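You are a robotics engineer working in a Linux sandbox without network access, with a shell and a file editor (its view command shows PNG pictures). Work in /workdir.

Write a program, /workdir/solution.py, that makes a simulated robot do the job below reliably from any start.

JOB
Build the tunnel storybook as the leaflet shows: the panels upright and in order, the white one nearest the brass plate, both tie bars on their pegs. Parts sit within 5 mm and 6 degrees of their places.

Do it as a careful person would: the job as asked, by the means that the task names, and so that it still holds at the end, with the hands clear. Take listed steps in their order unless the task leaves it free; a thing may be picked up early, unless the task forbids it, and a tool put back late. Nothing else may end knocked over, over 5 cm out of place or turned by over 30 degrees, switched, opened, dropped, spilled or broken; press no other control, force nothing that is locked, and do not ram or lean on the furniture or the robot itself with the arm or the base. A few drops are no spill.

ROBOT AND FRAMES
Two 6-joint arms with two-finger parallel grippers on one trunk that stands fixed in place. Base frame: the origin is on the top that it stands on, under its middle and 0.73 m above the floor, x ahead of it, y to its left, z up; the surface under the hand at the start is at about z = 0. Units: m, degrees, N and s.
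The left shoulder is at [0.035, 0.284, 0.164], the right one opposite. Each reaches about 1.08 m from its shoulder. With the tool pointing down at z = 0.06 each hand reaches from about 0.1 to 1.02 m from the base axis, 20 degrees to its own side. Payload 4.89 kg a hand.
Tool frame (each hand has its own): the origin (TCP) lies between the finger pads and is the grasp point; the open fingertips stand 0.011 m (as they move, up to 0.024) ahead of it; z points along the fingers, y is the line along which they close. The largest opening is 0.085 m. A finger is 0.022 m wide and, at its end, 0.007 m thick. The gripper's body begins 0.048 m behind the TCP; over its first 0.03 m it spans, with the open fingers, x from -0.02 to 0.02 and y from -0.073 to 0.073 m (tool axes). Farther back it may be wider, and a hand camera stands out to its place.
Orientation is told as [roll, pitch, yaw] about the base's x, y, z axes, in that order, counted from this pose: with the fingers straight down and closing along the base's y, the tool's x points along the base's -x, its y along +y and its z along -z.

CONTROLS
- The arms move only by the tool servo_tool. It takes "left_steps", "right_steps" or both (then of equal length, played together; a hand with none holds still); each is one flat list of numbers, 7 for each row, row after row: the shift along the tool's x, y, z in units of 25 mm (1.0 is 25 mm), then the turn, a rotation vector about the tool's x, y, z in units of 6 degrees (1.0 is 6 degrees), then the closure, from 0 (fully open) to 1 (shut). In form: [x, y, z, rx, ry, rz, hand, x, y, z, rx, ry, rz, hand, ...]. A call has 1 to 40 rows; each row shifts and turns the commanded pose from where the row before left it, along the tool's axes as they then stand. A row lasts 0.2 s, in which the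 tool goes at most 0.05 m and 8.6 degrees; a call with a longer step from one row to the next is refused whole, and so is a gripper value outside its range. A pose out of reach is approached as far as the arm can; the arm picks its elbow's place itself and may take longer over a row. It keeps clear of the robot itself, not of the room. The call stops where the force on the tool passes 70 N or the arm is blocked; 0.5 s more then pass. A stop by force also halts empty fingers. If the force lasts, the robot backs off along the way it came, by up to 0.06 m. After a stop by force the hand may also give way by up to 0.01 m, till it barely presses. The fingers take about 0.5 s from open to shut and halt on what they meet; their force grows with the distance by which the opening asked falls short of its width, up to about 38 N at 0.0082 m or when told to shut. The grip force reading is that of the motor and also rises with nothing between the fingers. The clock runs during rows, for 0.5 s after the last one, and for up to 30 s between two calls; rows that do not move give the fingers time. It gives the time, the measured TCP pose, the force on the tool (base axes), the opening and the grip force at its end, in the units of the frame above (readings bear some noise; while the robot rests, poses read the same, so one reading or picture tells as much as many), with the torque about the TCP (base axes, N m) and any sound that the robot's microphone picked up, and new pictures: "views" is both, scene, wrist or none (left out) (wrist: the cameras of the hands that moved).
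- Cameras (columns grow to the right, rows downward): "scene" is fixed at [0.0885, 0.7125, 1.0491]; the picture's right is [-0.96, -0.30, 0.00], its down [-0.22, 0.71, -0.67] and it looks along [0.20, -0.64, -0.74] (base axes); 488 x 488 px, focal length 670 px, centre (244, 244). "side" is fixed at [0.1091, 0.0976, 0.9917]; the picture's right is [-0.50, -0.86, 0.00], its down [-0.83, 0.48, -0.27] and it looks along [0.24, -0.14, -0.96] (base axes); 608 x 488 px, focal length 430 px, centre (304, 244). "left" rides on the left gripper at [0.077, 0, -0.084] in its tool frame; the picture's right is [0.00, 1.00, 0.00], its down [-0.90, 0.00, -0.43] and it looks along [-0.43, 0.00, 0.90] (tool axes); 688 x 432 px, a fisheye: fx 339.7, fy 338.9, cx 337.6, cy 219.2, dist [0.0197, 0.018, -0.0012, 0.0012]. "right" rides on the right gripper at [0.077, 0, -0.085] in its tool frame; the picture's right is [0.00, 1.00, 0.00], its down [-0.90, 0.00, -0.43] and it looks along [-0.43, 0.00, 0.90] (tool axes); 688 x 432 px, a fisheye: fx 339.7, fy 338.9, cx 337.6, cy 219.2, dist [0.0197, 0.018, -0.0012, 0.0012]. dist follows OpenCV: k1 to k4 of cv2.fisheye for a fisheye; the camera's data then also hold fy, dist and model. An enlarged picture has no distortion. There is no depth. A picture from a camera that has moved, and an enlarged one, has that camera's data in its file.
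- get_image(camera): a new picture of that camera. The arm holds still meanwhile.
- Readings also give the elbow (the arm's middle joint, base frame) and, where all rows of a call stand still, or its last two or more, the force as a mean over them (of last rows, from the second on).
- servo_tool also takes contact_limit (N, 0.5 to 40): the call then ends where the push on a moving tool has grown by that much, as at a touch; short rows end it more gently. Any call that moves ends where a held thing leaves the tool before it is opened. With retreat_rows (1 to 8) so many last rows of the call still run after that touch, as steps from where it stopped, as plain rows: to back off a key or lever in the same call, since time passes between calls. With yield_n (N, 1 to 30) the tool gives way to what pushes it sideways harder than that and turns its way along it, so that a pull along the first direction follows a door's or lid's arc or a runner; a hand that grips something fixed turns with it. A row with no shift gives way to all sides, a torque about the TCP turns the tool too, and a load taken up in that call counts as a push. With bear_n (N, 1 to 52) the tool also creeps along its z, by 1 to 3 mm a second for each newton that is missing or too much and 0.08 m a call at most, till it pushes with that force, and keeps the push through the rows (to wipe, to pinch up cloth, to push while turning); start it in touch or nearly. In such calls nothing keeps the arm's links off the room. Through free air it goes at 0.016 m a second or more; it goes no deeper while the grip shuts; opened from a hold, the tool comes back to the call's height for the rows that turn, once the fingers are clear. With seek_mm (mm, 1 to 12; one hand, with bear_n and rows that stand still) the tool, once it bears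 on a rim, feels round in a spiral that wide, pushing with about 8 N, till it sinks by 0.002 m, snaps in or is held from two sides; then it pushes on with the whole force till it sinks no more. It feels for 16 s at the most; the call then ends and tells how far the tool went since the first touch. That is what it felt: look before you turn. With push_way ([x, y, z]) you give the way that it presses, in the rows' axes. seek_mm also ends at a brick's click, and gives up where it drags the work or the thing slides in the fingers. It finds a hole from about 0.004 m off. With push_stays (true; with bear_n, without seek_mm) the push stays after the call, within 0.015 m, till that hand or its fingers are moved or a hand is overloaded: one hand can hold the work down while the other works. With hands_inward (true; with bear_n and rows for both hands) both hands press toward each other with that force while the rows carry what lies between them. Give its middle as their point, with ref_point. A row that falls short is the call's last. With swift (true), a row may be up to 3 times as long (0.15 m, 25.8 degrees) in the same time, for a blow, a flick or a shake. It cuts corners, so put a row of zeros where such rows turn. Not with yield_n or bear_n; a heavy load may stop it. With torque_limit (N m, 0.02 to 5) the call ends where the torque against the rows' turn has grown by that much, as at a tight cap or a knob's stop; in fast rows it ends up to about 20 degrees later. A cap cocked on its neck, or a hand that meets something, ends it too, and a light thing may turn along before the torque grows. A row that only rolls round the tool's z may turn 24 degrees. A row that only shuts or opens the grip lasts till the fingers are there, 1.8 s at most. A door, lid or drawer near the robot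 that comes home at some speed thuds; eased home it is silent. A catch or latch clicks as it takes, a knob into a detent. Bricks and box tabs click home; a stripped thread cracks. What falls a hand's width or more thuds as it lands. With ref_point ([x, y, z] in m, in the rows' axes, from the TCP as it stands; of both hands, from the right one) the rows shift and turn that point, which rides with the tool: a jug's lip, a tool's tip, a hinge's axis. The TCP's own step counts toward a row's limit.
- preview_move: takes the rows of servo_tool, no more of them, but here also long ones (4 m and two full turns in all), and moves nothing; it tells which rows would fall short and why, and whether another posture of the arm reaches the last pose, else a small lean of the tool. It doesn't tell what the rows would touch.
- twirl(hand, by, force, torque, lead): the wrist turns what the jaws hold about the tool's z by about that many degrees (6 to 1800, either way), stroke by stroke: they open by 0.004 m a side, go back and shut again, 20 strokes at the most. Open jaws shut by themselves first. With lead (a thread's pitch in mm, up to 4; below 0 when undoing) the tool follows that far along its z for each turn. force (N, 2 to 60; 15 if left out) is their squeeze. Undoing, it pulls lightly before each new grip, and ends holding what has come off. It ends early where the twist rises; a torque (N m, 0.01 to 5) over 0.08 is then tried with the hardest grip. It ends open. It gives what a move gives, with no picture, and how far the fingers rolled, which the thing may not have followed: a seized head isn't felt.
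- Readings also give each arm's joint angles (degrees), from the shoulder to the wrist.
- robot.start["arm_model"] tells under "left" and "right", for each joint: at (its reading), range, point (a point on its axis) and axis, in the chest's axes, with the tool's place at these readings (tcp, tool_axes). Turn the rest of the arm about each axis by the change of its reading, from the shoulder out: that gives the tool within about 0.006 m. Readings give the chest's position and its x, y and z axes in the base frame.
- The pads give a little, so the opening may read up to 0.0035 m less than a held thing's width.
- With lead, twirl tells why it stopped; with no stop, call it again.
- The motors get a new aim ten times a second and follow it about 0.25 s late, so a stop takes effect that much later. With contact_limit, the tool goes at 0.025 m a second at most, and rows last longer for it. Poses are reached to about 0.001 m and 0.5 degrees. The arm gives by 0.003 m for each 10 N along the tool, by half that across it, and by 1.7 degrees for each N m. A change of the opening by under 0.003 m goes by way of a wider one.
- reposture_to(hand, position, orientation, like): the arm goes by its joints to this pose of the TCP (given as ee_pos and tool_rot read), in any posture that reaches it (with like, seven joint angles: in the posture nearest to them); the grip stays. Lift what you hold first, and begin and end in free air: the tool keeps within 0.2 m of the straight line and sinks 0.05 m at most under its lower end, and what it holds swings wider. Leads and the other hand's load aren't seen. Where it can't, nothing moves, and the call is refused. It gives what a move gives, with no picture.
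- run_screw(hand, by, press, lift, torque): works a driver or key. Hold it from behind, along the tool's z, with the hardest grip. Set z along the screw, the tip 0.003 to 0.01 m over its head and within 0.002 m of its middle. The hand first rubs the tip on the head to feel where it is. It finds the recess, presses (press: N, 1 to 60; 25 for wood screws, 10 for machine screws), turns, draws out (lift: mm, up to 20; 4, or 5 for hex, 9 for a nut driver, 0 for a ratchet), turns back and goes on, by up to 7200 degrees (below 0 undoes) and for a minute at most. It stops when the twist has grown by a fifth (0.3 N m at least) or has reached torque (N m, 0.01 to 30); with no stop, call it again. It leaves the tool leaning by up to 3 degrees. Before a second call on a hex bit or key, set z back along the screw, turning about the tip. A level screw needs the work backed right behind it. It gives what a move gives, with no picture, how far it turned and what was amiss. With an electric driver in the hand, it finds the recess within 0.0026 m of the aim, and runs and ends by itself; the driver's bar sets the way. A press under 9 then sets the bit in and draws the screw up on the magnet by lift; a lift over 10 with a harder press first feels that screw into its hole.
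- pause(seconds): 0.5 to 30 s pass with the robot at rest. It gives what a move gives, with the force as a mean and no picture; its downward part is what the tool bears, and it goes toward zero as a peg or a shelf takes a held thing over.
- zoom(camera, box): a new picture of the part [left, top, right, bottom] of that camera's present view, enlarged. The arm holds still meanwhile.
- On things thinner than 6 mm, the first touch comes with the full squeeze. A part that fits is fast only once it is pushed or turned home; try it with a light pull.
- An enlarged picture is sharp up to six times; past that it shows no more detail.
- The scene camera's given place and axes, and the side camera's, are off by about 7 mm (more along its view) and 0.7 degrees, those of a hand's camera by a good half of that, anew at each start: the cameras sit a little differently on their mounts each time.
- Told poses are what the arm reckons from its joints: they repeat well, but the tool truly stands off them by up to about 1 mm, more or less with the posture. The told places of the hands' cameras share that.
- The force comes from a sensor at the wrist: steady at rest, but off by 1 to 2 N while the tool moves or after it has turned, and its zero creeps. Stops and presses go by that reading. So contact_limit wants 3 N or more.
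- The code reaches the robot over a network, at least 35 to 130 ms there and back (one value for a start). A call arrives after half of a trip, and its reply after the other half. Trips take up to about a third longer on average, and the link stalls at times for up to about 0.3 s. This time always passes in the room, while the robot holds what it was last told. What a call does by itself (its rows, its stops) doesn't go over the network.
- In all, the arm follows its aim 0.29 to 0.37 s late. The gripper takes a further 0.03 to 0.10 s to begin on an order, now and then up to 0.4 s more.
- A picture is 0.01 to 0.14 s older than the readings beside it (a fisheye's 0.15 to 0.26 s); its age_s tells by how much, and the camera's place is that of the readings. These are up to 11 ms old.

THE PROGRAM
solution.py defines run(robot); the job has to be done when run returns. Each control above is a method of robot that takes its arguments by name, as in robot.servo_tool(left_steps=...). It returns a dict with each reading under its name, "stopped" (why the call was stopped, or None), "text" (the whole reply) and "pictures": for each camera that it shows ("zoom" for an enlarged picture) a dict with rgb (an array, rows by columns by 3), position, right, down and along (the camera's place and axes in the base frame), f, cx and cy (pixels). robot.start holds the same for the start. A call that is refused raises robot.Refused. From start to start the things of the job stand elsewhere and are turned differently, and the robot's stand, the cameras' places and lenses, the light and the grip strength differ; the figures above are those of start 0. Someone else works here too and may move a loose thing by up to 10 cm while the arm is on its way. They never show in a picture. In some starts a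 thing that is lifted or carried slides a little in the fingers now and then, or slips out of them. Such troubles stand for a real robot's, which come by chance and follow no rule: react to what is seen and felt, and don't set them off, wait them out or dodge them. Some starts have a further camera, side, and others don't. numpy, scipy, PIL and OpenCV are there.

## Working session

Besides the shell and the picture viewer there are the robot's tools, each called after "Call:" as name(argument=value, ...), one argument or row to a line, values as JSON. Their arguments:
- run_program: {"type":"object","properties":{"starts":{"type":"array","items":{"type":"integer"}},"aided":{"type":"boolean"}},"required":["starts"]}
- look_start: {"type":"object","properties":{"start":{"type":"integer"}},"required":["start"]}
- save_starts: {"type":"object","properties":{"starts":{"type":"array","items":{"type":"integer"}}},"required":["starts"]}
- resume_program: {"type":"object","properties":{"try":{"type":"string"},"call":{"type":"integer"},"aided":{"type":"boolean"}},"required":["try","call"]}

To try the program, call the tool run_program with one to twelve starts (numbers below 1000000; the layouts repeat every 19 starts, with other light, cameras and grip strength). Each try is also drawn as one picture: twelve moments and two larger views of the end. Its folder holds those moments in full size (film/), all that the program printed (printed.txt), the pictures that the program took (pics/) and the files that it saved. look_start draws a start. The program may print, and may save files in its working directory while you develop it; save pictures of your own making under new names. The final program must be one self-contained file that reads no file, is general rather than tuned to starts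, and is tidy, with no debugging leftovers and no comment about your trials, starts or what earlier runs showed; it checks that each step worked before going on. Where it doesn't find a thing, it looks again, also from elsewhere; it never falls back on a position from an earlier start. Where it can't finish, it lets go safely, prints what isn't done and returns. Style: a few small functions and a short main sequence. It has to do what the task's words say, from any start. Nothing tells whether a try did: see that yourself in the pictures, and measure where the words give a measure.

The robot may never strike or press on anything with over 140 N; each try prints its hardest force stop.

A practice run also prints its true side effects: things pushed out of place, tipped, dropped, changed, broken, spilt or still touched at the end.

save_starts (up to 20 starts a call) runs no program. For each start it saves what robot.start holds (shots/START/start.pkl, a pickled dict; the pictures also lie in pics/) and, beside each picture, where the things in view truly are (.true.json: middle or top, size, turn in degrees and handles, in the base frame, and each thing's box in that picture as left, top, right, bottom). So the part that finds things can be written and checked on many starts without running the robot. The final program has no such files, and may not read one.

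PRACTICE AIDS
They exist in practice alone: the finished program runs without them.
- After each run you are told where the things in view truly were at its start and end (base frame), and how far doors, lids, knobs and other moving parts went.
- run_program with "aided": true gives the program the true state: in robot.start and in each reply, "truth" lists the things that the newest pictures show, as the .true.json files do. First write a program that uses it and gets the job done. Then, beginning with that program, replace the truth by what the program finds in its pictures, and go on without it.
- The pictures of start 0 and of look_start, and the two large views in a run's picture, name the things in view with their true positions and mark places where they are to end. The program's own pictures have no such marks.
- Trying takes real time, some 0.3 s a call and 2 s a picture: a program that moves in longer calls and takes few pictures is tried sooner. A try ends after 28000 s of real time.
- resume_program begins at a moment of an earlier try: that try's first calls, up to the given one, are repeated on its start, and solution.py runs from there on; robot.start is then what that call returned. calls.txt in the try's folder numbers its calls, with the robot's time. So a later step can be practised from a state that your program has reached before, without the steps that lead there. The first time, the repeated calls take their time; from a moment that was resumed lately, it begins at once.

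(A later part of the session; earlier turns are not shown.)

Call:
resume_program(
  try="040_start79",
  call=83,
  aided=true,
)

```text
start 79: the program ran to its end; ended at 281 s after 42 calls; force stops 0; side effects: tb side is still touched; picture: runs/044_start79/film.png
truly, at the start (base frame, m): black pleated side middle [0.514, 0.127, 0.069], turned 173.0 degrees; black pleated side middle [0.403, -0.319, 0.069], turned -156.0 degrees; white painted panel middle [0.316, -0.357, 0.051], turned -66.0 degrees; green painted panel middle [0.33, 0.149, 0.051], turned -97.0 degrees; yellow painted panel middle [0.234, -0.393, 0.051], turned -66.0 degrees; teal painted panel middle [0.464, 0.133, 0.051], turned -97.0 degrees; pink painted panel middle [0.357, -0.339, 0.051], turned -66.0 degrees; blue painted panel middle [0.375, 0.143, 0.051], turned -97.0 degrees; red painted panel middle [0.275, -0.375, 0.051], turned -66.0 degrees; orange painted panel middle [0.42, 0.138, 0.051], turned -97.0 degrees; dark tie bar middle [0.212, -0.079, 0.005], turned -179.0 degrees; dark tie bar middle [0.534, -0.178, 0.005], turned -92.0 degrees; storybook leaflet middle [0.674, -0.112, 0.133], turned -90.0 degrees; slotted rack middle [0.428, 0.137, 0.01], turned -97.0 degrees; orange page flap middle [0.455, 0.37, 0.012], turned to -0.0 degrees (shut 180.0, open 0.0); brown front cover middle [0.54, 0.392, 0.014], turned -90.0 degrees
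truly, at the end (base frame, m): black pleated side middle [0.39, -0.055, 0.076], turned -90.0 degrees; black pleated side middle [0.386, -0.172, 0.105], turned 91.0 degrees; white painted panel middle [0.317, -0.356, 0.051], turned -66.0 degrees; green painted panel middle [0.331, 0.149, 0.051], turned -97.0 degrees; yellow painted panel middle [0.234, -0.393, 0.051], turned -66.0 degrees; teal painted panel middle [0.465, 0.133, 0.051], turned -97.0 degrees; pink painted panel middle [0.358, -0.338, 0.051], turned -66.0 degrees; blue painted panel middle [0.376, 0.143, 0.051], turned -97.0 degrees; red painted panel middle [0.275, -0.374, 0.051], turned -66.0 degrees; orange painted panel middle [0.42, 0.138, 0.051], turned -97.0 degrees; dark tie bar middle [0.212, -0.079, 0.005], turned -179.0 degrees; dark tie bar middle [0.185, -0.001, 0.005], turned -180.0 degrees; dark wooden plinth middle [0.39, -0.112, 0.019], turned -90.0 degrees; slotted rack middle [0.324, -0.353, 0.01], turned -66.0 degrees; storybook leaflet middle [0.674, -0.112, 0.133], turned -90.0 degrees; slotted rack middle [0.428, 0.137, 0.01], turned -97.0 degrees
truly, parts that move: orange page flap turns from 180 (shut) to 0 (open) degrees: -0 at the start, -0 to -0 on the way, -0 at the end
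```

Call:
resume_program(
  try="043_start76",
  call=83,
  aided=true,
)

```text
start 76: the program ran to its end; ended at 362 s after 75 calls; force stops 0; side effects: tb side is still touched; picture: runs/045_start76/film.png
truly, at the start (base frame, m): black pleated side middle [0.457, 0.128, 0.069], turned 167.0 degrees; black pleated side middle [0.452, -0.294, 0.069], turned 176.0 degrees; white painted panel middle [0.357, -0.288, 0.051], turned -94.0 degrees; green painted panel middle [0.277, 0.169, 0.051], turned -103.0 degrees; yellow painted panel middle [0.268, -0.283, 0.051], turned -94.0 degrees; teal painted panel middle [0.409, 0.139, 0.051], turned -103.0 degrees; pink painted panel middle [0.402, -0.291, 0.051], turned -94.0 degrees; blue painted panel middle [0.321, 0.159, 0.051], turned -103.0 degrees; red painted panel middle [0.312, -0.286, 0.051], turned -94.0 degrees; orange painted panel middle [0.365, 0.149, 0.051], turned -103.0 degrees; dark tie bar middle [0.167, -0.347, 0.005], turned 80.0 degrees; dark tie bar middle [0.473, -0.094, 0.005], turned 80.0 degrees; storybook leaflet middle [0.624, -0.062, 0.133], turned -90.0 degrees; slotted rack middle [0.373, 0.147, 0.01], turned -103.0 degrees; dark wooden plinth middle [0.34, -0.062, 0.019], turned -90.0 degrees; slotted rack middle [0.365, -0.289, 0.01], turned -94.0 degrees
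truly, at the end (base frame, m): black pleated side middle [0.34, -0.005, 0.076], turned -90.0 degrees; black pleated side middle [0.34, -0.121, 0.104], turned 90.0 degrees; white painted panel middle [0.358, -0.288, 0.051], turned -94.0 degrees; green painted panel middle [0.277, 0.169, 0.051], turned -103.0 degrees; yellow painted panel middle [0.268, -0.283, 0.051], turned -94.0 degrees; teal painted panel middle [0.409, 0.139, 0.051], turned -103.0 degrees; pink painted panel middle [0.402, -0.291, 0.051], turned -94.0 degrees; blue painted panel middle [0.321, 0.159, 0.051], turned -103.0 degrees; red painted panel middle [0.313, -0.286, 0.051], turned -94.0 degrees; orange painted panel middle [0.365, 0.149, 0.051], turned -103.0 degrees; dark tie bar middle [0.167, -0.347, 0.005], turned 80.0 degrees; dark tie bar middle [0.18, -0.016, 0.005], turned 90.0 degrees; dark wooden plinth middle [0.34, -0.063, 0.019], turned -90.0 degrees; slotted rack middle [0.366, -0.289, 0.01], turned -94.0 degrees; storybook leaflet middle [0.624, -0.062, 0.133], turned -90.0 degrees; slotted rack middle [0.373, 0.147, 0.01], turned -103.0 degrees
truly, parts that move: orange page flap turns from 180 (shut) to 0 (open) degrees: -0 at the start, -0 to -0 on the way, -0 at the end
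```

```bash
cd /workdir; grep -v MOVED runs/044_start79/o.txt runs/045_start76/o.txt -h | cut -c1-200
```

```text
at [0.392, -0.171, 0.103] 0 [ 390. -113.   19.]
  touch 1 32.0
  touch 1 30.0
R 3 3 0 0.095 1 d from two sides; th [ -2.8  -0.2 -19.3] 8 0.076 0 0 0.019
  touch 1 33.3
  touch 1 29.8
R 3 0 2.5 0.096 0 d from two sides; th [ -1.   -0.9 -19.7] 7 0.076 0 1 0.019
  touch 1 31.3
  touch 1 29.9
R 3 -3 0 0.095 1 d from two sides; th [  1.6   1.  -18.6] 6 0.076 0 0 0.019
  touch 1 33.3
  touch 1 29.8
R 3 0 -2.5 0.096 0 d from two sides; th [ -1.5   3.1 -20.4] 13 0.076 0 0 0.019
  touch 1 32.6
  touch 1 29.2
R 3 3 -2 0.096 0  [-5.8  6.5  0.1] 14 0.095 1 0 0.019
  touch 1 31.9
  touch 1 29.8
R 4 3 0 0.095 1 d from two sides; th [ -2.1   2.  -17.8] 10 0.077 1 1 0.019
  touch 1 13.2
R 4 0 2.5 0.076 1 0.076 1 1 0.019
  touch 1 31.1
  touch 1 28.3
R 4 -3 0 0.094 1  [-3.5  0.3 -2.3] 19 0.091 5 5 0.019
END calls 42 t 280.6 real 153 cpu 0
at [0.34, -0.12, 0.104] 0 [340. -62.  19.]
  touch 1 31.9
  touch 1 30.0
R 3 3 0 0.095 0 d from two sides; th [ -2.2   0.1 -19.8] 9 0.076 0 0 0.019
  touch 1 32.2
  touch 1 30.0
R 3 0 2.5 0.096 0 d from two sides; th [  0.7  -1.8 -20.3] 9 0.076 0 0 0.019
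  touch 1 31.4
  touch 1 29.8
R 3 -3 0 0.095 0 d from two sides; th [  3.3  -0.9 -19.4] 14 0.076 0 0 0.019
  touch 1 32.4
  touch 1 30.0
R 3 0 -2.5 0.096 1 d from two sides; th [ -0.2   2.5 -20.7] 10 0.076 0 0 0.019
  touch 1 31.8
  touch 1 29.9
R 3 3 -2 0.096 0 d from two sides; th [ -1.8   1.5 -18.9] 8 0.077 1 1 0.019
  touch 1 32.1
  touch 1 29.9
R 4 3 0 0.096 0 d from two sides; th [ -3.9  -0.8 -19.9] 8 0.076 0 0 0.019
  touch 1 31.8
  touch 1 30.0
R 4 0 2.5 0.096 0 d from two sides; th [ -0.8  -3.3 -20. ] 11 0.076 0 0 0.019
  touch 1 31.6
  touch 1 29.9
R 4 -3 0 0.095 1 d from two sides; th [  2.7  -0.3 -19.7] 10 0.076 0 0 0.019
  touch 1 30.9
  touch 1 30.0
R 4 0 -2.5 0.095 1 d from two sides; th [  0.5   1.  -19. ] 5 0.076 0 0 0.019
  touch 1 30.6
  touch 1 30.0
R 4 3 -2 0.095 2 d from two sides; th [ -2.2   1.6 -18.9] 6 0.076 0 1 0.019
  touch 1 33.1
  touch 1 29.8
R 6 3 0 0.097 1 d from two sides; th [ -1.   -1.1 -20.5] 6 0.076 1 1 0.019
  touch 1 32.1
  touch 1 30.0
R 6 0 2.5 0.096 0 d from two sides; th [ -0.2  -3.3 -20.4] 8 0.076 0 0 0.019
  touch 1 31.9
  touch 1 30.0
R 6 -3 0 0.096 0 d from two sides; th [  3.   -1.5 -20.3] 9 0.076 0 0 0.019
  touch 1 11.8
R 6 0 -2.5 0.076 1 0.076 1 0 0.019
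  touch 1 31.3
  touch 1 29.5
R 6 3 -2 0.096 0 d from two sides; th [ -2.3   3.  -18.9] 10 0.076 1 1 0.019
END calls 75 t 362.3 real 233 cpu 0
```

```bash
cd /workdir && cat mk.sh sh.sh ed.py && wc -l src/*.py && cat src/a_head.py src/c_arm.py
```

```text
cd /workdir; if [ "$1" = final ]; then cat src/[a-x]_*.py > solution.py; else cat src/[a-z]_*.py > solution.py; fi; python -c "import solution"
# compact log
sed -n '/calib/,$p' $1/o.txt | sed 's/  */ /g; s/99999[0-9]*//g; s/00000[0-9]*//g; s/; the commanded pose is now the measured one//g; s/\[ /[/g; s/ \]/]/g; s/\. / /g; s/\.\]/]/g' | awk '/ cand/{sub(/\].*/,"]"); sub(/ cand/,""); printf "%s;",$0; next} /^#|END|TROUB/{printf "\n"} / rough/{printf " r%s",$4; next} / fine/{printf " f%s",$3; next} {printf "%s |",$0}'; echo
def sub(f,a,b):
    f='/workdir/src/'+f; s=open(f).read(); assert s.count(a)==1,(f,a,s.count(a)); open(f,'w').write(s.replace(a,b))
def between(f,a,b,new):
    f='/workdir/src/'+f; s=open(f).read(); i=s.index(a); j=s.index(b,i) if b else len(s); open(f,'w').write(s[:i]+new+s[j:])
  147 src/a_head.py
  208 src/b_vision.py
  119 src/c_arm.py
  143 src/d_job.py
  217 src/e_build.py
   28 src/f_main.py
   20 src/y_test.py
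   97 src/z_debug.py
  979 total
"""Builds the tunnel storybook with the left arm, guided by its hand camera and its force sensor."""
import itertools
from collections import namedtuple

import cv2
import numpy as np
from numpy.linalg import inv, norm
from scipy.optimize import least_squares
from scipy.spatial.transform import Rotation

MM = 0.001


class Trouble(Exception):
    """A step did not work."""


# ---------------------------------------------------------------- poses (4 x 4 matrices; metres and degrees)

def shift(x=0.0, y=0.0, z=0.0):
    pose = np.eye(4)
    pose[:3, 3] = x, y, z
    return pose


def turn(x=0.0, y=0.0, z=0.0):
    pose = np.eye(4)
    pose[:3, :3] = cv2.Rodrigues(np.radians([x, y, z]))[0]
    return pose


def frame(position, axes):
    return shift(*position) @ turn(*turn_of(np.transpose(axes)))


def turn_of(pose):
    return Rotation.from_matrix(pose[:3, :3]).as_rotvec(degrees=True)


def nudge(six):
    """A small change of pose: a shift in mm and a turn in degrees."""
    return shift(*np.multiply(six[:3], MM)) @ turn(*six[3:])


def difference(pose, other):
    """The nudge that leads from one pose to the other."""
    change = inv(pose) @ other
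    return np.r_[change[:3, 3] / MM, turn_of(change)]


def apply(pose, points):
    return np.asarray(points) @ pose[:3, :3].T + pose[:3, 3]


def raised(pose, height):
    return shift(z=max(0, height - pose[2, 3])) @ pose


def level(pose):
    return shift(*pose[:3, 3]) @ turn(z=np.degrees(np.arctan2(pose[1, 0], pose[0, 0])))


def tool_at(x, y, z, pitch=0.0, yaw=0.0):
    return shift(x, y, z) @ turn(z=yaw) @ turn(y=pitch) @ DOWN


DOWN = turn(y=180)


# ---------------------------------------------------------------- the kit and the hand
# A part's frame lies in the middle of its top, with x along it, y to its front and z up.
# A shape is a list of convex pieces, each given by its corners (written in mm).

def block(xs, ys, zs):
    return np.array(list(itertools.product(xs, ys, zs)), float) * MM


def pleat(x):
    corners = np.vstack([block((x - 6.6, x + 6.6), [2.4], (-94, -6)), block((x - 4, x + 4), [2.4], [0]),
                         block((x - 2.9, x + 2.9), [11.6], (-94, -6)), block((x - 1.6, x + 1.6), [10.6], [0])])
    return np.clip(corners, [-71 * MM, -1, -1], [71 * MM, 1, 1])


def ring(x, radius, z):
    return np.array([[x + radius * np.cos(a), radius * np.sin(a), z] for a in np.arange(10) * np.pi / 5]) * MM


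def peg(x):
    return np.vstack([ring(x, 2.5, 0), ring(x, 2.5, 9), ring(x, 1, 14)])


def fingers(opening):
    """The fingers' shape in the tool's frame, at an opening in mm."""
    gap, back = opening / 2, 13 * (opening / 85) ** 3
    sections = [(11.5, gap, gap + 8, 12, 24), (11.5, gap, gap + 14, -20, 12), (20, gap + 2.5, gap + 27, -35, -20),
                (20, gap + 2.5, gap / 2 + 48, -50, -35), (20, gap / 2 + 5, gap / 4 + 64, -80, -50)]
    return [block((-x, x), (side * inner, side * outer), (root - back, tip - back))
            for side in (-1, 1) for x, inner, outer, root, tip in sections]


WRIST = [block((-45, 45), (-45, 45), (-160, -80)), block((45, 105), (-45, 45), (-130, -72))]
PLINTH_TOP = [block((-78, 78), (-78, 78), [0])]
SLOTS = [block((-71.35, 71.35), (y - 2.47, y + 2.47), [0]) for y in (-63.25, 63.25)]
BRASS_PLATE = block(range(-71, -64, 2), range(-25, 26, 5), [0])

# In mm: the size; how high the top is where the part is laid out; where the fingertips go (y, z); the opening of the
# fingers as they come and as they let go; how far the part goes in; how much higher the hand may stop with it home.
Kind = namedtuple('Kind', 'shape length width height top grip opening release entry slack', defaults=[None] * 5)
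PLINTH = Kind(PLINTH_TOP + SLOTS, 156, 156, 26, top=32)
SIDE = Kind([block((-71, 71), (-2.4, 2.4), (-112, 0)), block((-69.5, 69.5), (-1.4, 1.4), (-114, -112)),
             *map(pleat, (-67, *range(-51, 52, 17), 67)), peg(-65), peg(65)],
            142, 14, 114, top=119, grip=(4.6, -26), opening=38, release=26, entry=20, slack=4)
PANEL = Kind([np.vstack([block((-55.5, 55.5), (-1.15, 1.15), (-92, 0)),
                         block((-59.3, 59.3), (-1.15, 1.15), (-87, -5))]),
              block((-55.5, 55.5), (-1.15, 1.15), [0])],
             118, 2.3, 92, top=97, grip=(0, -22), opening=22, release=6, entry=94, slack=26)
BAR = Kind([block((-74, 74), (-7, 7), (-10, 0)), block((-74, 74), (-7, 7), [0]),
            ring(-63.25, 3.3, 0), ring(63.25, 3.3, 0)],
           148, 14, 10, top=10, grip=(0, -9.5), opening=28, release=22, entry=14, slack=3.5)
BAR_ON_EDGE = [block((-74, 74), (-5, 5), (-10, 4)), block((-74, 74), (-5, 5), [4])]
LEAFLET = [block((-280, 280), (-100, 0), (0, 300))]  # from the middle of its foot, along its sloping face
LEAFLET_SLOPE = 27

LEAFLET_ORDER = ['orange', 'red', 'blue', 'pink', 'teal', 'yellow', 'green', 'white']  # back to front

# Each paint's hue as (log red/green, log blue/green), less that of the table.
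HUES = {'orange': (0.4, -0.58), 'red': (0.83, 0.16), 'blue': (-0.36, 0.8), 'pink': (0.44, 0.5),
        'teal': (-0.78, 0.2), 'yellow': (0.0, -0.75), 'green': (-0.7, -0.19), 'white': (-0.1, 0.19),
        'black': (-0.16, 0.32)}


class Part:
    """A part of the kit: `place` is where it belongs in the plinth's frame, `pose` where it was last seen."""

    def __init__(self, name, kind, colour, place=None):
        self.name, self.kind, self.colour, self.place = name, kind, colour, place
        self.pose, self.guesses, self.built = None, [], False


def leaflet_parts():
    """The parts in the order of the leaflet's steps. The plinth's x points away from its brass plate."""
    return ([Part(name + ' side', SIDE, 'black', nudge([0, y, 94, 0, 0, yaw]))
             for name, y, yaw in (('left', 63.25, 180), ('right', -63.25, 0))]
            + [Part(colour + ' panel', PANEL, colour, nudge([59.5 - 17 * groove, 0, 92, 0, 0, 90]))
               for groove, colour in enumerate(LEAFLET_ORDER)]
            + [Part(name + ' tie bar', BAR, 'brown', nudge([x, 0, 104, 0, 0, 90]))
               for name, x in (('back', 65), ('front', -65))])


# ---------------------------------------------------------------- the arm and its camera

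class Arm:
    """Moves one arm. Rows are relative, so `pose` keeps track of the pose that was last commanded."""

    def __init__(self, robot, name):
        self.robot, self.name, self.reply, self.closure = robot, name, robot.start, 0.0
        self.root = np.add(robot.start['arm_model'][name]['point'][0], robot.start['chest position'])
        self.pose = self.measured()

    def measured(self):
        roll, pitch, yaw = self.reply[self.name + '_tool_rot']
        return shift(*self.reply[self.name + '_ee_pos']) @ turn(z=yaw) @ turn(y=pitch) @ turn(x=roll) @ DOWN

    def opening(self):
        return self.reply[self.name + '_gripper_width'] / MM

    def holds(self):
        return self.closure == 1 and self.opening() > 1

    def posture(self, pose):
        """The first joint's angle, how far the arm stretches and how far the last joint turns."""
        wrist, offset = apply(pose, [0, 0, -0.242]) - self.root, np.copysign(0.134, self.root[1])
        bearing = np.arctan2(wrist[1], wrist[0]) + np.arcsin(np.clip(offset / norm(wrist[:2]), -1, 1))
        across = np.array([-np.sin(bearing), np.cos(bearing), 0])
        link = np.cross(pose[:3, 2], across)
        link /= norm(link)
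        twist = np.arccos(np.clip(-pose[:3, 0] @ link, -1, 1))
        return np.degrees(bearing), norm(wrist - 0.1 * link + offset * across), np.degrees(twist)

    def numbers(self, pose):
        """Position, lean and yaw, with the yaw counted so that no path crosses the last joint's stop."""
        axis = np.cross([0, 0, -1], pose[:3, 2])
        lean = axis * np.degrees(np.arctan2(norm(axis), -pose[2, 2])) / max(norm(axis), 1e-9)
        yaw, bearing = turn_of(turn(*-lean) @ pose @ DOWN)[2], self.posture(pose)[0]
        return np.r_[pose[:3, 3], lean[:2], (yaw - bearing + 180) % 360 - 180 + bearing]

    def path(self, goals, step, swing):
        poses = [self.pose]
        for goal in goals:
            a, b = self.numbers(poses[-1]), self.numbers(goal)
            count = int(max(norm(b[:3] - a[:3]) / step, norm(b[3:] - a[3:]) / swing)) + 1
            poses += [shift(*q[:3]) @ turn(*q[3:5]) @ turn(z=q[5]) @ DOWN for q in np.linspace(a, b, count + 1)[1:]]
        return poses

    def rows(self, poses):
        rows = [[*difference(a, b) / [25, 25, 25, 6, 6, 6], self.closure] for a, b in zip(poses, poses[1:])]
        return {self.name + '_steps': np.ravel(rows).tolist()}

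    def reaches(self, *goals):
        if any(stretch > 0.805 or twist > 168 for _, stretch, twist in map(self.posture, goals)):
            return False
        return 'every row is in reach' in self.robot.preview_move(**self.rows(self.path(goals, 0.15, 30)))['text']

    def play(self, poses, **options):
        """Goes through the poses; returns why the arm stopped early, or None."""
        self.reply = self.robot.servo_tool(**self.rows(poses), **options)
        self.pose = self.measured() if self.reply['stopped'] else poses[-1]
        return self.reply['stopped']

    def move(self, *goals, opening=None, step=0.04):
        if opening is not None:
            self.closure = 1 - opening / 85
        poses = self.path([*goals, goals[-1], goals[-1]], step, 7.5)
        for first in range(0, len(poses) - 1, 40):
            if self.play(poses[first:first + 41]):
                raise Trouble(self.reply['stopped'])
        miss = difference(self.pose, self.measured())
        self.pose = self.pose @ nudge(miss * (1 if norm(miss) > 2.5 else 0.25))

    def touch(self, goal, force):
        """Goes slowly to the goal; returns whether something stopped the hand on the way."""
        return bool(self.play(self.path([goal], 0.01, 3), contact_limit=force))

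    def feel_round(self):
        """Bears down lightly and circles until what the hand holds sinks in, else goes back so that nothing wedges."""
        start = self.measured()
        outcome = self.play([self.pose] * 3, bear_n=10, seek_mm=5, push_way=(-self.pose[2, :3]).tolist())
        self.pose = self.measured()
        if 'it sank' not in str(outcome):
            self.move(shift(z=self.pose[2, 3] - start[2, 3]) @ start)

    def open_to(self, opening):
        self.move(self.pose, opening=opening)


class Eye:
    """The hand's camera; `fix` corrects its told pose."""

    def __init__(self, robot, arm):
        self.robot, self.arm, self.lens = robot, arm, robot.start['pictures'][arm.name]
        self.mount = inv(arm.pose) @ told_pose(self.lens)
        self.fix, self.table_hue = np.eye(4), None

    def develop(self, data, things):
        if self.table_hue is None:
            table = project(data, told_pose(data), PLAN[100:280:3, 200:460:3])
            self.table_hue = np.median(sample(hue_and_light(data['rgb'])[0], table), axis=(0, 1))
        tool = told_pose(data) @ inv(self.mount)
        return Picture(data, told_pose(data) @ self.fix, self.table_hue,
                       [(fingers(self.arm.opening() - 3), tool), *things])

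    def tool_in(self, picture):
        return picture.camera @ inv(self.mount @ self.fix)

    def wide(self):
        return self.develop(self.robot.get_image(camera=self.arm.name)['pictures'][self.arm.name], [])

    def close_up(self, points, things=()):
        pixels = project(self.lens, self.arm.pose @ self.mount @ self.fix, points)
        box = np.clip([pixels.min(axis=0) - 35, pixels.max(axis=0) + 35], 0, self.lens['rgb'].shape[1::-1])
        reply = self.robot.zoom(camera=self.arm.name, box=box.astype(int).ravel().tolist())
        return self.develop(reply['pictures']['zoom'], things)

    def aimed_at(self, point, distance, pitch, yaw):
        """The tool's pose from which the camera sees the point just above the fingertips."""
        return tool_at(*point, pitch, yaw) @ shift(*-apply(self.mount, [0, -0.15 * distance, distance]))
```

```bash
cd /workdir && cat src/e_build.py src/f_main.py && cat y_keep.txt && echo ------- && cat y_inject.txt && echo ------ && cat src/z_debug.py
```

```text
# ---------------------------------------------------------------- choosing a grip

def grips(arm, kind, pose):
    """The tool's poses in a part's frame by which it may be held, each with its awkwardness, plainest first."""
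    options, heading = [], arm.numbers(arm.pose)[5]
    for x, lean, yaw in itertools.product(span(51, 17), span(24, 8), (0, 180)):
        if abs(x) < kind.length / 2 - 22:
            tips = nudge([x, kind.grip[0], kind.grip[1] + 0.19 * abs(lean), 0, lean, 0])
            grip = tips @ nudge([0, 0, 24, 0, 0, yaw]) @ DOWN
            options.append((abs(x) / 17 + abs(lean) / 10 + abs(arm.numbers(pose @ grip)[5] - heading) / 400, grip))
    return sorted(options, key=lambda option: option[0])


def filled(shape):
    """Points that fill the shape's pieces, at most 8 mm apart."""
    return np.vstack([block(*(np.linspace(low, high, int((high - low) / 8) + 2)
                              for low, high in zip(piece.min(axis=0) / MM, piece.max(axis=0) / MM)))
                      for piece in shape])


def meets(points, things, margin):
    """Whether any point lies in or under one of these (shape, pose) pairs."""
    for shape, pose in things:
        local, corners = apply(inv(pose), points), np.vstack(shape)
        if np.any(np.all(local < corners.max(axis=0) + margin, axis=1)
                  & np.all(local[:, :2] > corners.min(axis=0)[:2] - margin, axis=1)):
            return True
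    return False


def upright(part):
    """The part's pose when stood straight; drawn out at a lean, it would wedge in its slot and lift the rack."""
    pivot = shift(z=-SIDE.height * MM if part.kind is SIDE else 0)  # of a thin panel only the top is seen well
    return level(part.pose @ pivot) @ inv(pivot)


def carried(kind, pose):
    return raised(pose, CLEAR_HEIGHT + max(kind.height, 40) * MM)


def drawn_clear(job, kind, pose):
    """A pose just above this one from which the part can rise without catching on an arm's base."""
    pose = shift(z=8 * MM) @ pose
    for arm in (job.arm, job.other_arm):
        away = min(apply(pose, block(span(kind.length / 2, 4), [0], [0]))[:, :2] - arm.root[:2], key=norm)
        if kind is BAR and norm(away) < 0.125:
            pose = shift(*away * (0.125 / norm(away) - 1)) @ pose
    return pose


def choose_grip(job, part, goal):
    """The plainest grip that leaves room round the hand and lets the arm reach all the way."""
    kind, hand = part.kind, filled(fingers(part.kind.opening) + WRIST)
    way = [carried(kind, part.pose), part.pose, carried(kind, drawn_clear(job, kind, part.pose)),
           carried(kind, goal), goal]
    options = itertools.product(grips(job.arm, kind, part.pose), (10, 5, 2, -1))
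    for (_, grip), room in sorted(options, key=lambda option: option[0][0] - option[1] / 4):
        if (not meets(apply(part.pose @ grip, hand), job.around(part), room * MM)
                and job.arm.reaches(*(pose @ grip for pose in way))):
            return grip
    raise Trouble(f'the hand cannot get at the {part.name}')


# ---------------------------------------------------------------- looking at one part

def recognise(picture, part, shape, pose):
    """The part's pose in a picture that shows it standing near this pose, or None."""
    roll, least = (0, 1.2) if part.kind is BAR else (3, 1.1)
    pose, score = rough_fit(picture, shape, pose, part.colour, [18, 14, 0, roll, 0, 6], [3, 1, 1, 3, 1, 1])
    pose, share = fine_fit(picture, shape, pose, [3, 3, 0.1, roll / 3, 0, 2])
    top = picture.project(apply(pose, block(span(48, 4), [0], [0])))
    colours = LEAFLET_ORDER if part.kind is PANEL else [part.colour]
    colour = max(colours, key=lambda name: sample(picture.likeness(name), top).mean())
    return pose if colour == part.colour and score + share > least else None


def inspect(job, part, pose):
    """The part's pose from one or two close looks at where it should be, or None."""
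    aim = level(pose) @ shift(y=0.035 if part.kind is PANEL else 0)  # a panel is seen a little from its front
    views = (raised(aim @ turn(*turn_of(grip)) @ shift(-0.02, 0, -0.135), CLEAR_HEIGHT + 0.02)
             for _, grip in grips(job.arm, part.kind, aim))
    shapes = [BAR.shape, BAR_ON_EDGE] if pose[2, 3] < BAR.width * MM else [part.kind.shape]
    for view in itertools.islice(filter(job.arm.reaches, views), 2):
        job.arm.move(view, opening=85)
        picture = job.eye.close_up(apply(pose, np.vstack(part.kind.shape)), job.around(part))
        for shape in shapes:
            seen = recognise(picture, part, shape, level(pose))
            if seen is not None:
                return seen
    return None


def guesses(job, part):
    """Where the part was last seen or left, then where new overviews suggest that it is."""
    if part.pose is not None:
        yield part.pose
    for yaw in (0, 90):
        find_parts(job, overview(job, yaw))
        yield from part.guesses


def locate(job, part):
    for guess in guesses(job, part):
        pose = inspect(job, part, guess)
        if pose is not None:
            return pose
    raise Trouble(f'the {part.name} was not found')


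def held_pose(job, part, expected):
    """The held part's pose in the tool's frame, for it may have slid between the pads."""
    kind = part.kind
    if kind is PANEL:  # seen edge-on it cannot be measured, but its grooves guide it
        return expected
    job.arm.move(job.arm.pose @ expected @ shift(x=np.copysign(0.03, expected[0, 0])) @ inv(expected))
    picture = job.eye.close_up(apply(job.arm.pose @ expected, np.vstack(kind.shape)))
    start = job.eye.tool_in(picture) @ expected
    pose, score = rough_fit(picture, kind.shape, start, part.colour,
                            [6, 1.5, -kind.grip[1], 0, 0, 0], [1.5, 0.75, 2, 1, 1, 1])
    pose, share = fine_fit(picture, kind.shape, pose, [2, 0.5, 2, 0.2, 0.2, 0.3])
    if score < 0.4 or share < 0.5:
        raise Trouble('it does not sit squarely in the fingers')
    return expected @ nudge(difference(start, pose) * [1, 0, 1, 0, 0, 0])


# ---------------------------------------------------------------- moving one part

def tip_over(arm):
    """With one rising fingertip, rolls the bar between the open fingers from its narrow side onto its broad one."""
    for aside, up in ((8, 8), (28, 8)):
        arm.touch(shift(z=up * MM) @ arm.pose @ shift(y=aside * MM), 6)


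def pick(job, part, grip):
    arm, kind, tool = job.arm, part.kind, part.pose @ grip
    arm.move(raised(tool, arm.pose[2, 3] - 0.02), raised(tool, CLEAR_HEIGHT), opening=kind.opening)
    arm.touch(tool, 6)
    if arm.measured()[2, 3] > tool[2, 3] + 3 * MM:
        raise Trouble('the fingers met something on their way')
    arm.open_to(0)
    width = arm.opening()
    if abs(width - kind.width) > 1.2:
        arm.open_to(max(kind.opening, width + 5))
        if kind is BAR and abs(width - BAR.height) < 1.2:
            tip_over(arm)
        raise Trouble(f'the fingers closed to {width:.0f} mm instead of {kind.width:.0f}')
    clear = drawn_clear(job, kind, part.pose)
    arm.move(clear @ grip, carried(kind, clear) @ grip, step=0.025)


def lower(arm, kind, seat):
    """Lowers the held part until it bears; returns whether the tool has come down to the seat."""
    if not arm.touch(shift(z=seat[2, 3] - 10 * MM - arm.pose[2, 3]) @ arm.pose, 7):
        raise Trouble('nothing bears it at its place')
    if not arm.holds():
        raise Trouble('it slipped out of the fingers')
    return arm.measured()[2, 3] < seat[2, 3] + kind.slack * MM


def put(job, part, grip, goal):
    arm, kind, above = job.arm, part.kind, carried(part.kind, goal)
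    for _ in range(1 if kind is PANEL else 3):
        arm.move(above @ grip)
        part.pose, held = goal, held_pose(job, part, inv(grip))
        seat = goal @ inv(held)
        arm.move(above @ inv(held), shift(z=(kind.entry + 22) * MM) @ seat)
        if lower(arm, kind, seat) or (kind is not PANEL and arm.feel_round() and lower(arm, kind, seat)):
            return arm.open_to(kind.release)
        arm.move(raised(arm.pose, (above @ grip)[2, 3]), step=0.02)
    raise Trouble('it does not go in')


def put_back(job, part, grip, origin):
    """Sets the held part down where it came from, to be gripped afresh."""
    arm, above = job.arm, carried(part.kind, drawn_clear(job, part.kind, origin)) @ grip
    arm.move(raised(arm.pose, above[2, 3]), above, step=0.025)
    arm.touch(shift(z=-above[2, 3]) @ above, 6)
    if part.kind is not BAR:
        arm.feel_round()
    arm.open_to(part.kind.release)
    part.pose = shift(*(above @ inv(grip) - origin)[:2, 3]) @ origin


def sits(pose, goal):
    miss = min((difference(goal, pose @ turn(z=yaw)) for yaw in (0, 180)), key=norm)
    return norm(miss[:3]) < 4 and norm(miss[3:]) < 3


def bring(job, part, goal):
    """Looks at the part and moves it, over again until it is seen to sit at the goal."""
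    for attempt in itertools.count():
        part.pose = locate(job, part)
        if sits(part.pose, goal):
            return
        if attempt == 5:
            raise Trouble(f'five tries did not bring the {part.name} to its place')
        origin = part.pose = upright(part)
        grip = choose_grip(job, part, goal)
        try:
            pick(job, part, grip)
            put(job, part, grip, goal)
        except Trouble as trouble:
            print(f'{part.name}: {trouble}')
            if job.arm.holds():
                put_back(job, part, grip, origin)
        job.arm.move(raised(job.arm.pose, CLEAR_HEIGHT + 0.025), step=0.02)


def set_bars_aside(job):
    """Moves a bar to a free spot if the finished book would stand in the hand's way."""
    book = [(part.kind.shape, job.goal(part)) for part in job.parts]
    for bar in job.parts:
        if bar.kind is BAR and bar.pose is not None:
            if meets(apply(bar.pose @ DOWN, filled(fingers(BAR.opening))), book, 12 * MM):
                bring(job, bar, free_spot(job, bar))


# ---------------------------------------------------------------- the job

def let_go(arm):
    """Sets down whatever the hand still holds and lifts the hand clear."""
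    if arm.holds():
        arm.touch(shift(z=-arm.pose[2, 3]) @ arm.pose, 5)
        arm.open_to(arm.opening() + 6)
    arm.move(raised(arm.pose, 0.32))


def run(robot):
    job = Job(robot)
    try:
        try:
            make_room(job)
            survey(job)
            set_bars_aside(job)
            for part in job.parts:
                bring(job, part, job.goal(part))
                part.built = True
        finally:
            let_go(job.arm)
    except (Trouble, robot.Refused) as trouble:
        print('Stopped:', trouble)
    missing = [part.name for part in job.parts if not part.built]
    print('Not in place: ' + ', '.join(missing) if missing else 'The storybook is built.')
_run0=run
def run(robot):
    _run0(robot)
    if not all(p.built for p in D.job.parts): LOG('TROUBLE',pic_id(D.job.eye.wide()))
    verdict(D.job)
-------
_run0=run
def run(robot):
    _run0(robot)
    if not all(p.built for p in D.job.parts): LOG('TROUBLE',pic_id(D.job.eye.wide()))
    verdict(D.job)
_done=set(); _pick0=pick; _held0=held_pose
def once(k): 
    r=k not in _done; _done.add(k); return r
def pick(job,part,grip):
    lean={'red panel':5,'teal panel':-6,'green panel':4,'white panel':-5,'yellow panel':3.3,'front tie bar':6}.get(part.name,0)
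    if lean and once(('p',part.name)): LOG('  INJECT lean',lean); grip=shift(z=-.01)@turn(y=lean)@shift(z=.01)@grip
    return _pick0(job,part,grip)
def held_pose(job,part,e):
    r=_held0(job,part,e)
    for n,six in (('left side',[2.5,0,0,0,0,0]),('right side',[0,0,7,0,0,0]),('right side',[-2.5,0,0,0,0,0])):
        if n==part.name and once((n,tuple(six))): LOG('  INJECT',six); return r@nudge(six)
    return r
------


# ---- development only
import pickle, time, traceback
np.set_printoptions(precision=1, suppress=True, linewidth=200)
class D: f=None; truth={}; pics=[]; rec=[]; t=0; job=None; n=0
def LOG(*a): print(*a, file=D.f, flush=True)
def note(r):
    D.t=r.get('t',D.t); by={}
    for t in r.get('truth') or []:
        if 'centre' in t and any(w in t['name'] for w in('painted','pleated','tie bar','plinth','slotted','storybook')): by.setdefault(t['name'],[]).append(t)
    for n,ts in by.items():
        old=D.truth.get(n,[]); k=2 if any(w in n for w in('pleated','tie bar','slotted')) else 1
        if len(ts)<k:
            old=[o for o in old if norm(np.subtract(o['centre'],ts[0]['centre']))>0.004]
            old.sort(key=lambda o:-norm(np.subtract(o['centre'],ts[0]['centre']))); ts=ts+old[:1]
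        if len(D.truth.get(n,[]))==k and D.job and D.job.arm.closure<1:
            for t in ts:
                if min(norm(np.subtract(o['centre'],t['centre'])) for o in D.truth[n])>0.008: LOG('  MOVED',D.n,n,[o['centre'] for o in D.truth[n]],'->',t['centre'],t['yaw'],t.get('tilt'))
        if 'slotted' in n and D.job and len(D.truth.get(n,[]))==2:
            for t in ts:
                dd=min((np.subtract(t['centre'],o['centre']) for o in D.truth[n]),key=norm)
                if norm(dd)>0.004: LOG('  RACK',D.n,dd[:2]/MM)
        D.truth[n]=ts
class Spy:
    def __init__(s,r): s.r=r; s.start=r.start; s.Refused=r.Refused; note(r.start)
    def __getattr__(s,n):
        def call(**k):
            r=getattr(s.r,n)(**k); D.n+=1; note(r)
            for p in (r.get('pictures') or {}).values(): p['call']=D.n; p['truth']=r.get('truth')
            if r.get('stopped') and 'changed by as much' not in r['stopped'] and 'it sank' not in r['stopped']: LOG('   STOP',D.n,r['stopped'])
            for l in r['text'].split('\n'):
                if any(w in l for w in('sound','heard','thud','click')): LOG('   SOUND',D.n,l[:200])
            return r
        return call
def true_of(part,pose):
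    key={id(SIDE):'pleated',id(BAR):'tie bar',id(PLINTH):'plinth'}.get(id(part.kind),part.colour+' painted')
    ts=[t for n,v in D.truth.items() if key in n for t in v]
    if not ts or pose is None: return None
    c=apply(pose,np.array({id(SIDE):[0,4.55,-50],id(BAR):[0,0,-5],id(PLINTH):[0,0,-13]}.get(id(part.kind),[0,0,-46]))*MM)
    t=min(ts,key=lambda t:norm(c-t['centre'])); yaw=np.degrees(np.arctan2(pose[1,0],pose[0,0]))
    return np.r_[(c-t['centre'])@pose[:3,:3]/MM,(yaw-t['yaw']+45)%90-45,t['tilt']]
def wrap(name,after):
    f=globals()[name]
    def g(*a,**k):
        try: r=f(*a,**k)
        except Trouble as e: LOG('  !',D.n,name,e); raise
        after(r,*a); return r
    globals()[name]=g
def pic_id(p):
    if not hasattr(p,'i'):
        p.i=p.data['call']; pickle.dump((p.data,p.camera,D.job.eye.table_hue,p.things),open('p%d.pkl'%p.i,'wb'))
    return p.i
def _rough(r,p,shape,pose,col,*trials): D.rec.append(('rough',pic_id(p),shape,pose,col,trials,r)); LOG('     rough',pic_id(p),col,'%.2f'%r[1],difference(pose,r[0]))
def _fine(r,p,shape,pose,lee): D.rec.append(('fine',pic_id(p),shape,pose,lee,r)); LOG('     fine ',pic_id(p),'%.2f'%r[1],difference(pose,r[0]))
def _cand(r,job,part,pics): D.rec.append(('cand',[pic_id(p) for p in pics])); LOG('  cand',part.name,*[true_of(part,p) for p in r])
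wrap('rough_fit',_rough); wrap('fine_fit',_fine); wrap('candidates',_cand)
wrap('calibrate',lambda r,job,g:LOG(' calib',difference(np.eye(4),job.eye.fix),true_of(job.plinth,job.plinth.pose),'hue %.2f %.2f'%tuple(job.eye.table_hue)))
wrap('choose_grip',lambda r,job,part,goal:LOG('  grip',np.r_[apply(r,[0,0,.024])[0]/MM,np.degrees(np.arcsin(r[0,2])),np.sign(r[0,0])]))
wrap('inspect',lambda r,job,part,*a:LOG('  seen',D.n,true_of(part,r)))
wrap('held_pose',lambda r,job,part,e:LOG('  held',D.n,difference(e,r)[[0,2,4]],'err',true_of(part,job.arm.measured()@r)))
_touch=Arm.touch
def touch(s,g,f):
    r=_touch(s,g,f); (r or s.closure==1) and LOG('  touch',int(r),'%.1f'%((s.measured()-g)[2,3]/MM)); return r
Arm.touch=touch
_play=Arm.play
def play(s,p,**k):
    r=_play(s,p,**k)
    if s.closure==1 and D.part:
        e=true_of(D.part,s.measured()@inv(D.grip))
        if e is not None and norm(e-D.e)>3.2: LOG('  SLID',D.n,-e,'w',s.opening(),'z %.3f'%s.pose[2,3]); D.e=e
    if 'seek_mm' in k: LOG('  SEEK',s.reply['text'].split('first touch')[-1][:30])
    return r
Arm.play=play; D.part=None
_pick=pick
def pick(job,part,grip): D.part,D.grip,D.e=part,grip,np.zeros(5); return _pick(job,part,grip)
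_bring=bring
def bring(job,part,goal): LOG('#',D.n,part.name); return _bring(job,part,goal)
wrap('pick',lambda *a:0); wrap('put',lambda *a:0)
def verdict(job):
    if not D.truth: return
    P=D.truth['dark wooden plinth'][0]; P=shift(*P['centre'][:2],.032); bad=[]; worst=0
    for part in job.parts:
        e=true_of(part,P@part.place); worst=max(worst,norm(e[:3]))
        if norm(e[:3])>3.5 or max(abs(e[3:]))>3: bad.append((part.name,e))
    LOG('VERDICT','BAD' if bad else 'OK','%.1f'%worst,bad)
#MORE
_Job=Job
def Job(robot): D.job=_Job(robot); return D.job
_run=run
def run(robot):
    D.f=open('o.txt','w'); t0=time.time()
    try: _run(Spy(robot))
    except Exception: LOG(traceback.format_exc()); raise
    finally:
        LOG('END calls',D.n,'t',D.t,'real %d'%(time.time()-t0),'cpu %d'%time.process_time())
        if D.job: pickle.dump((D.rec,D.job.eye.fix,D.job.plinth.pose,D.truth,D.job.eye.mount),open('rec.pkl','wb'))
```

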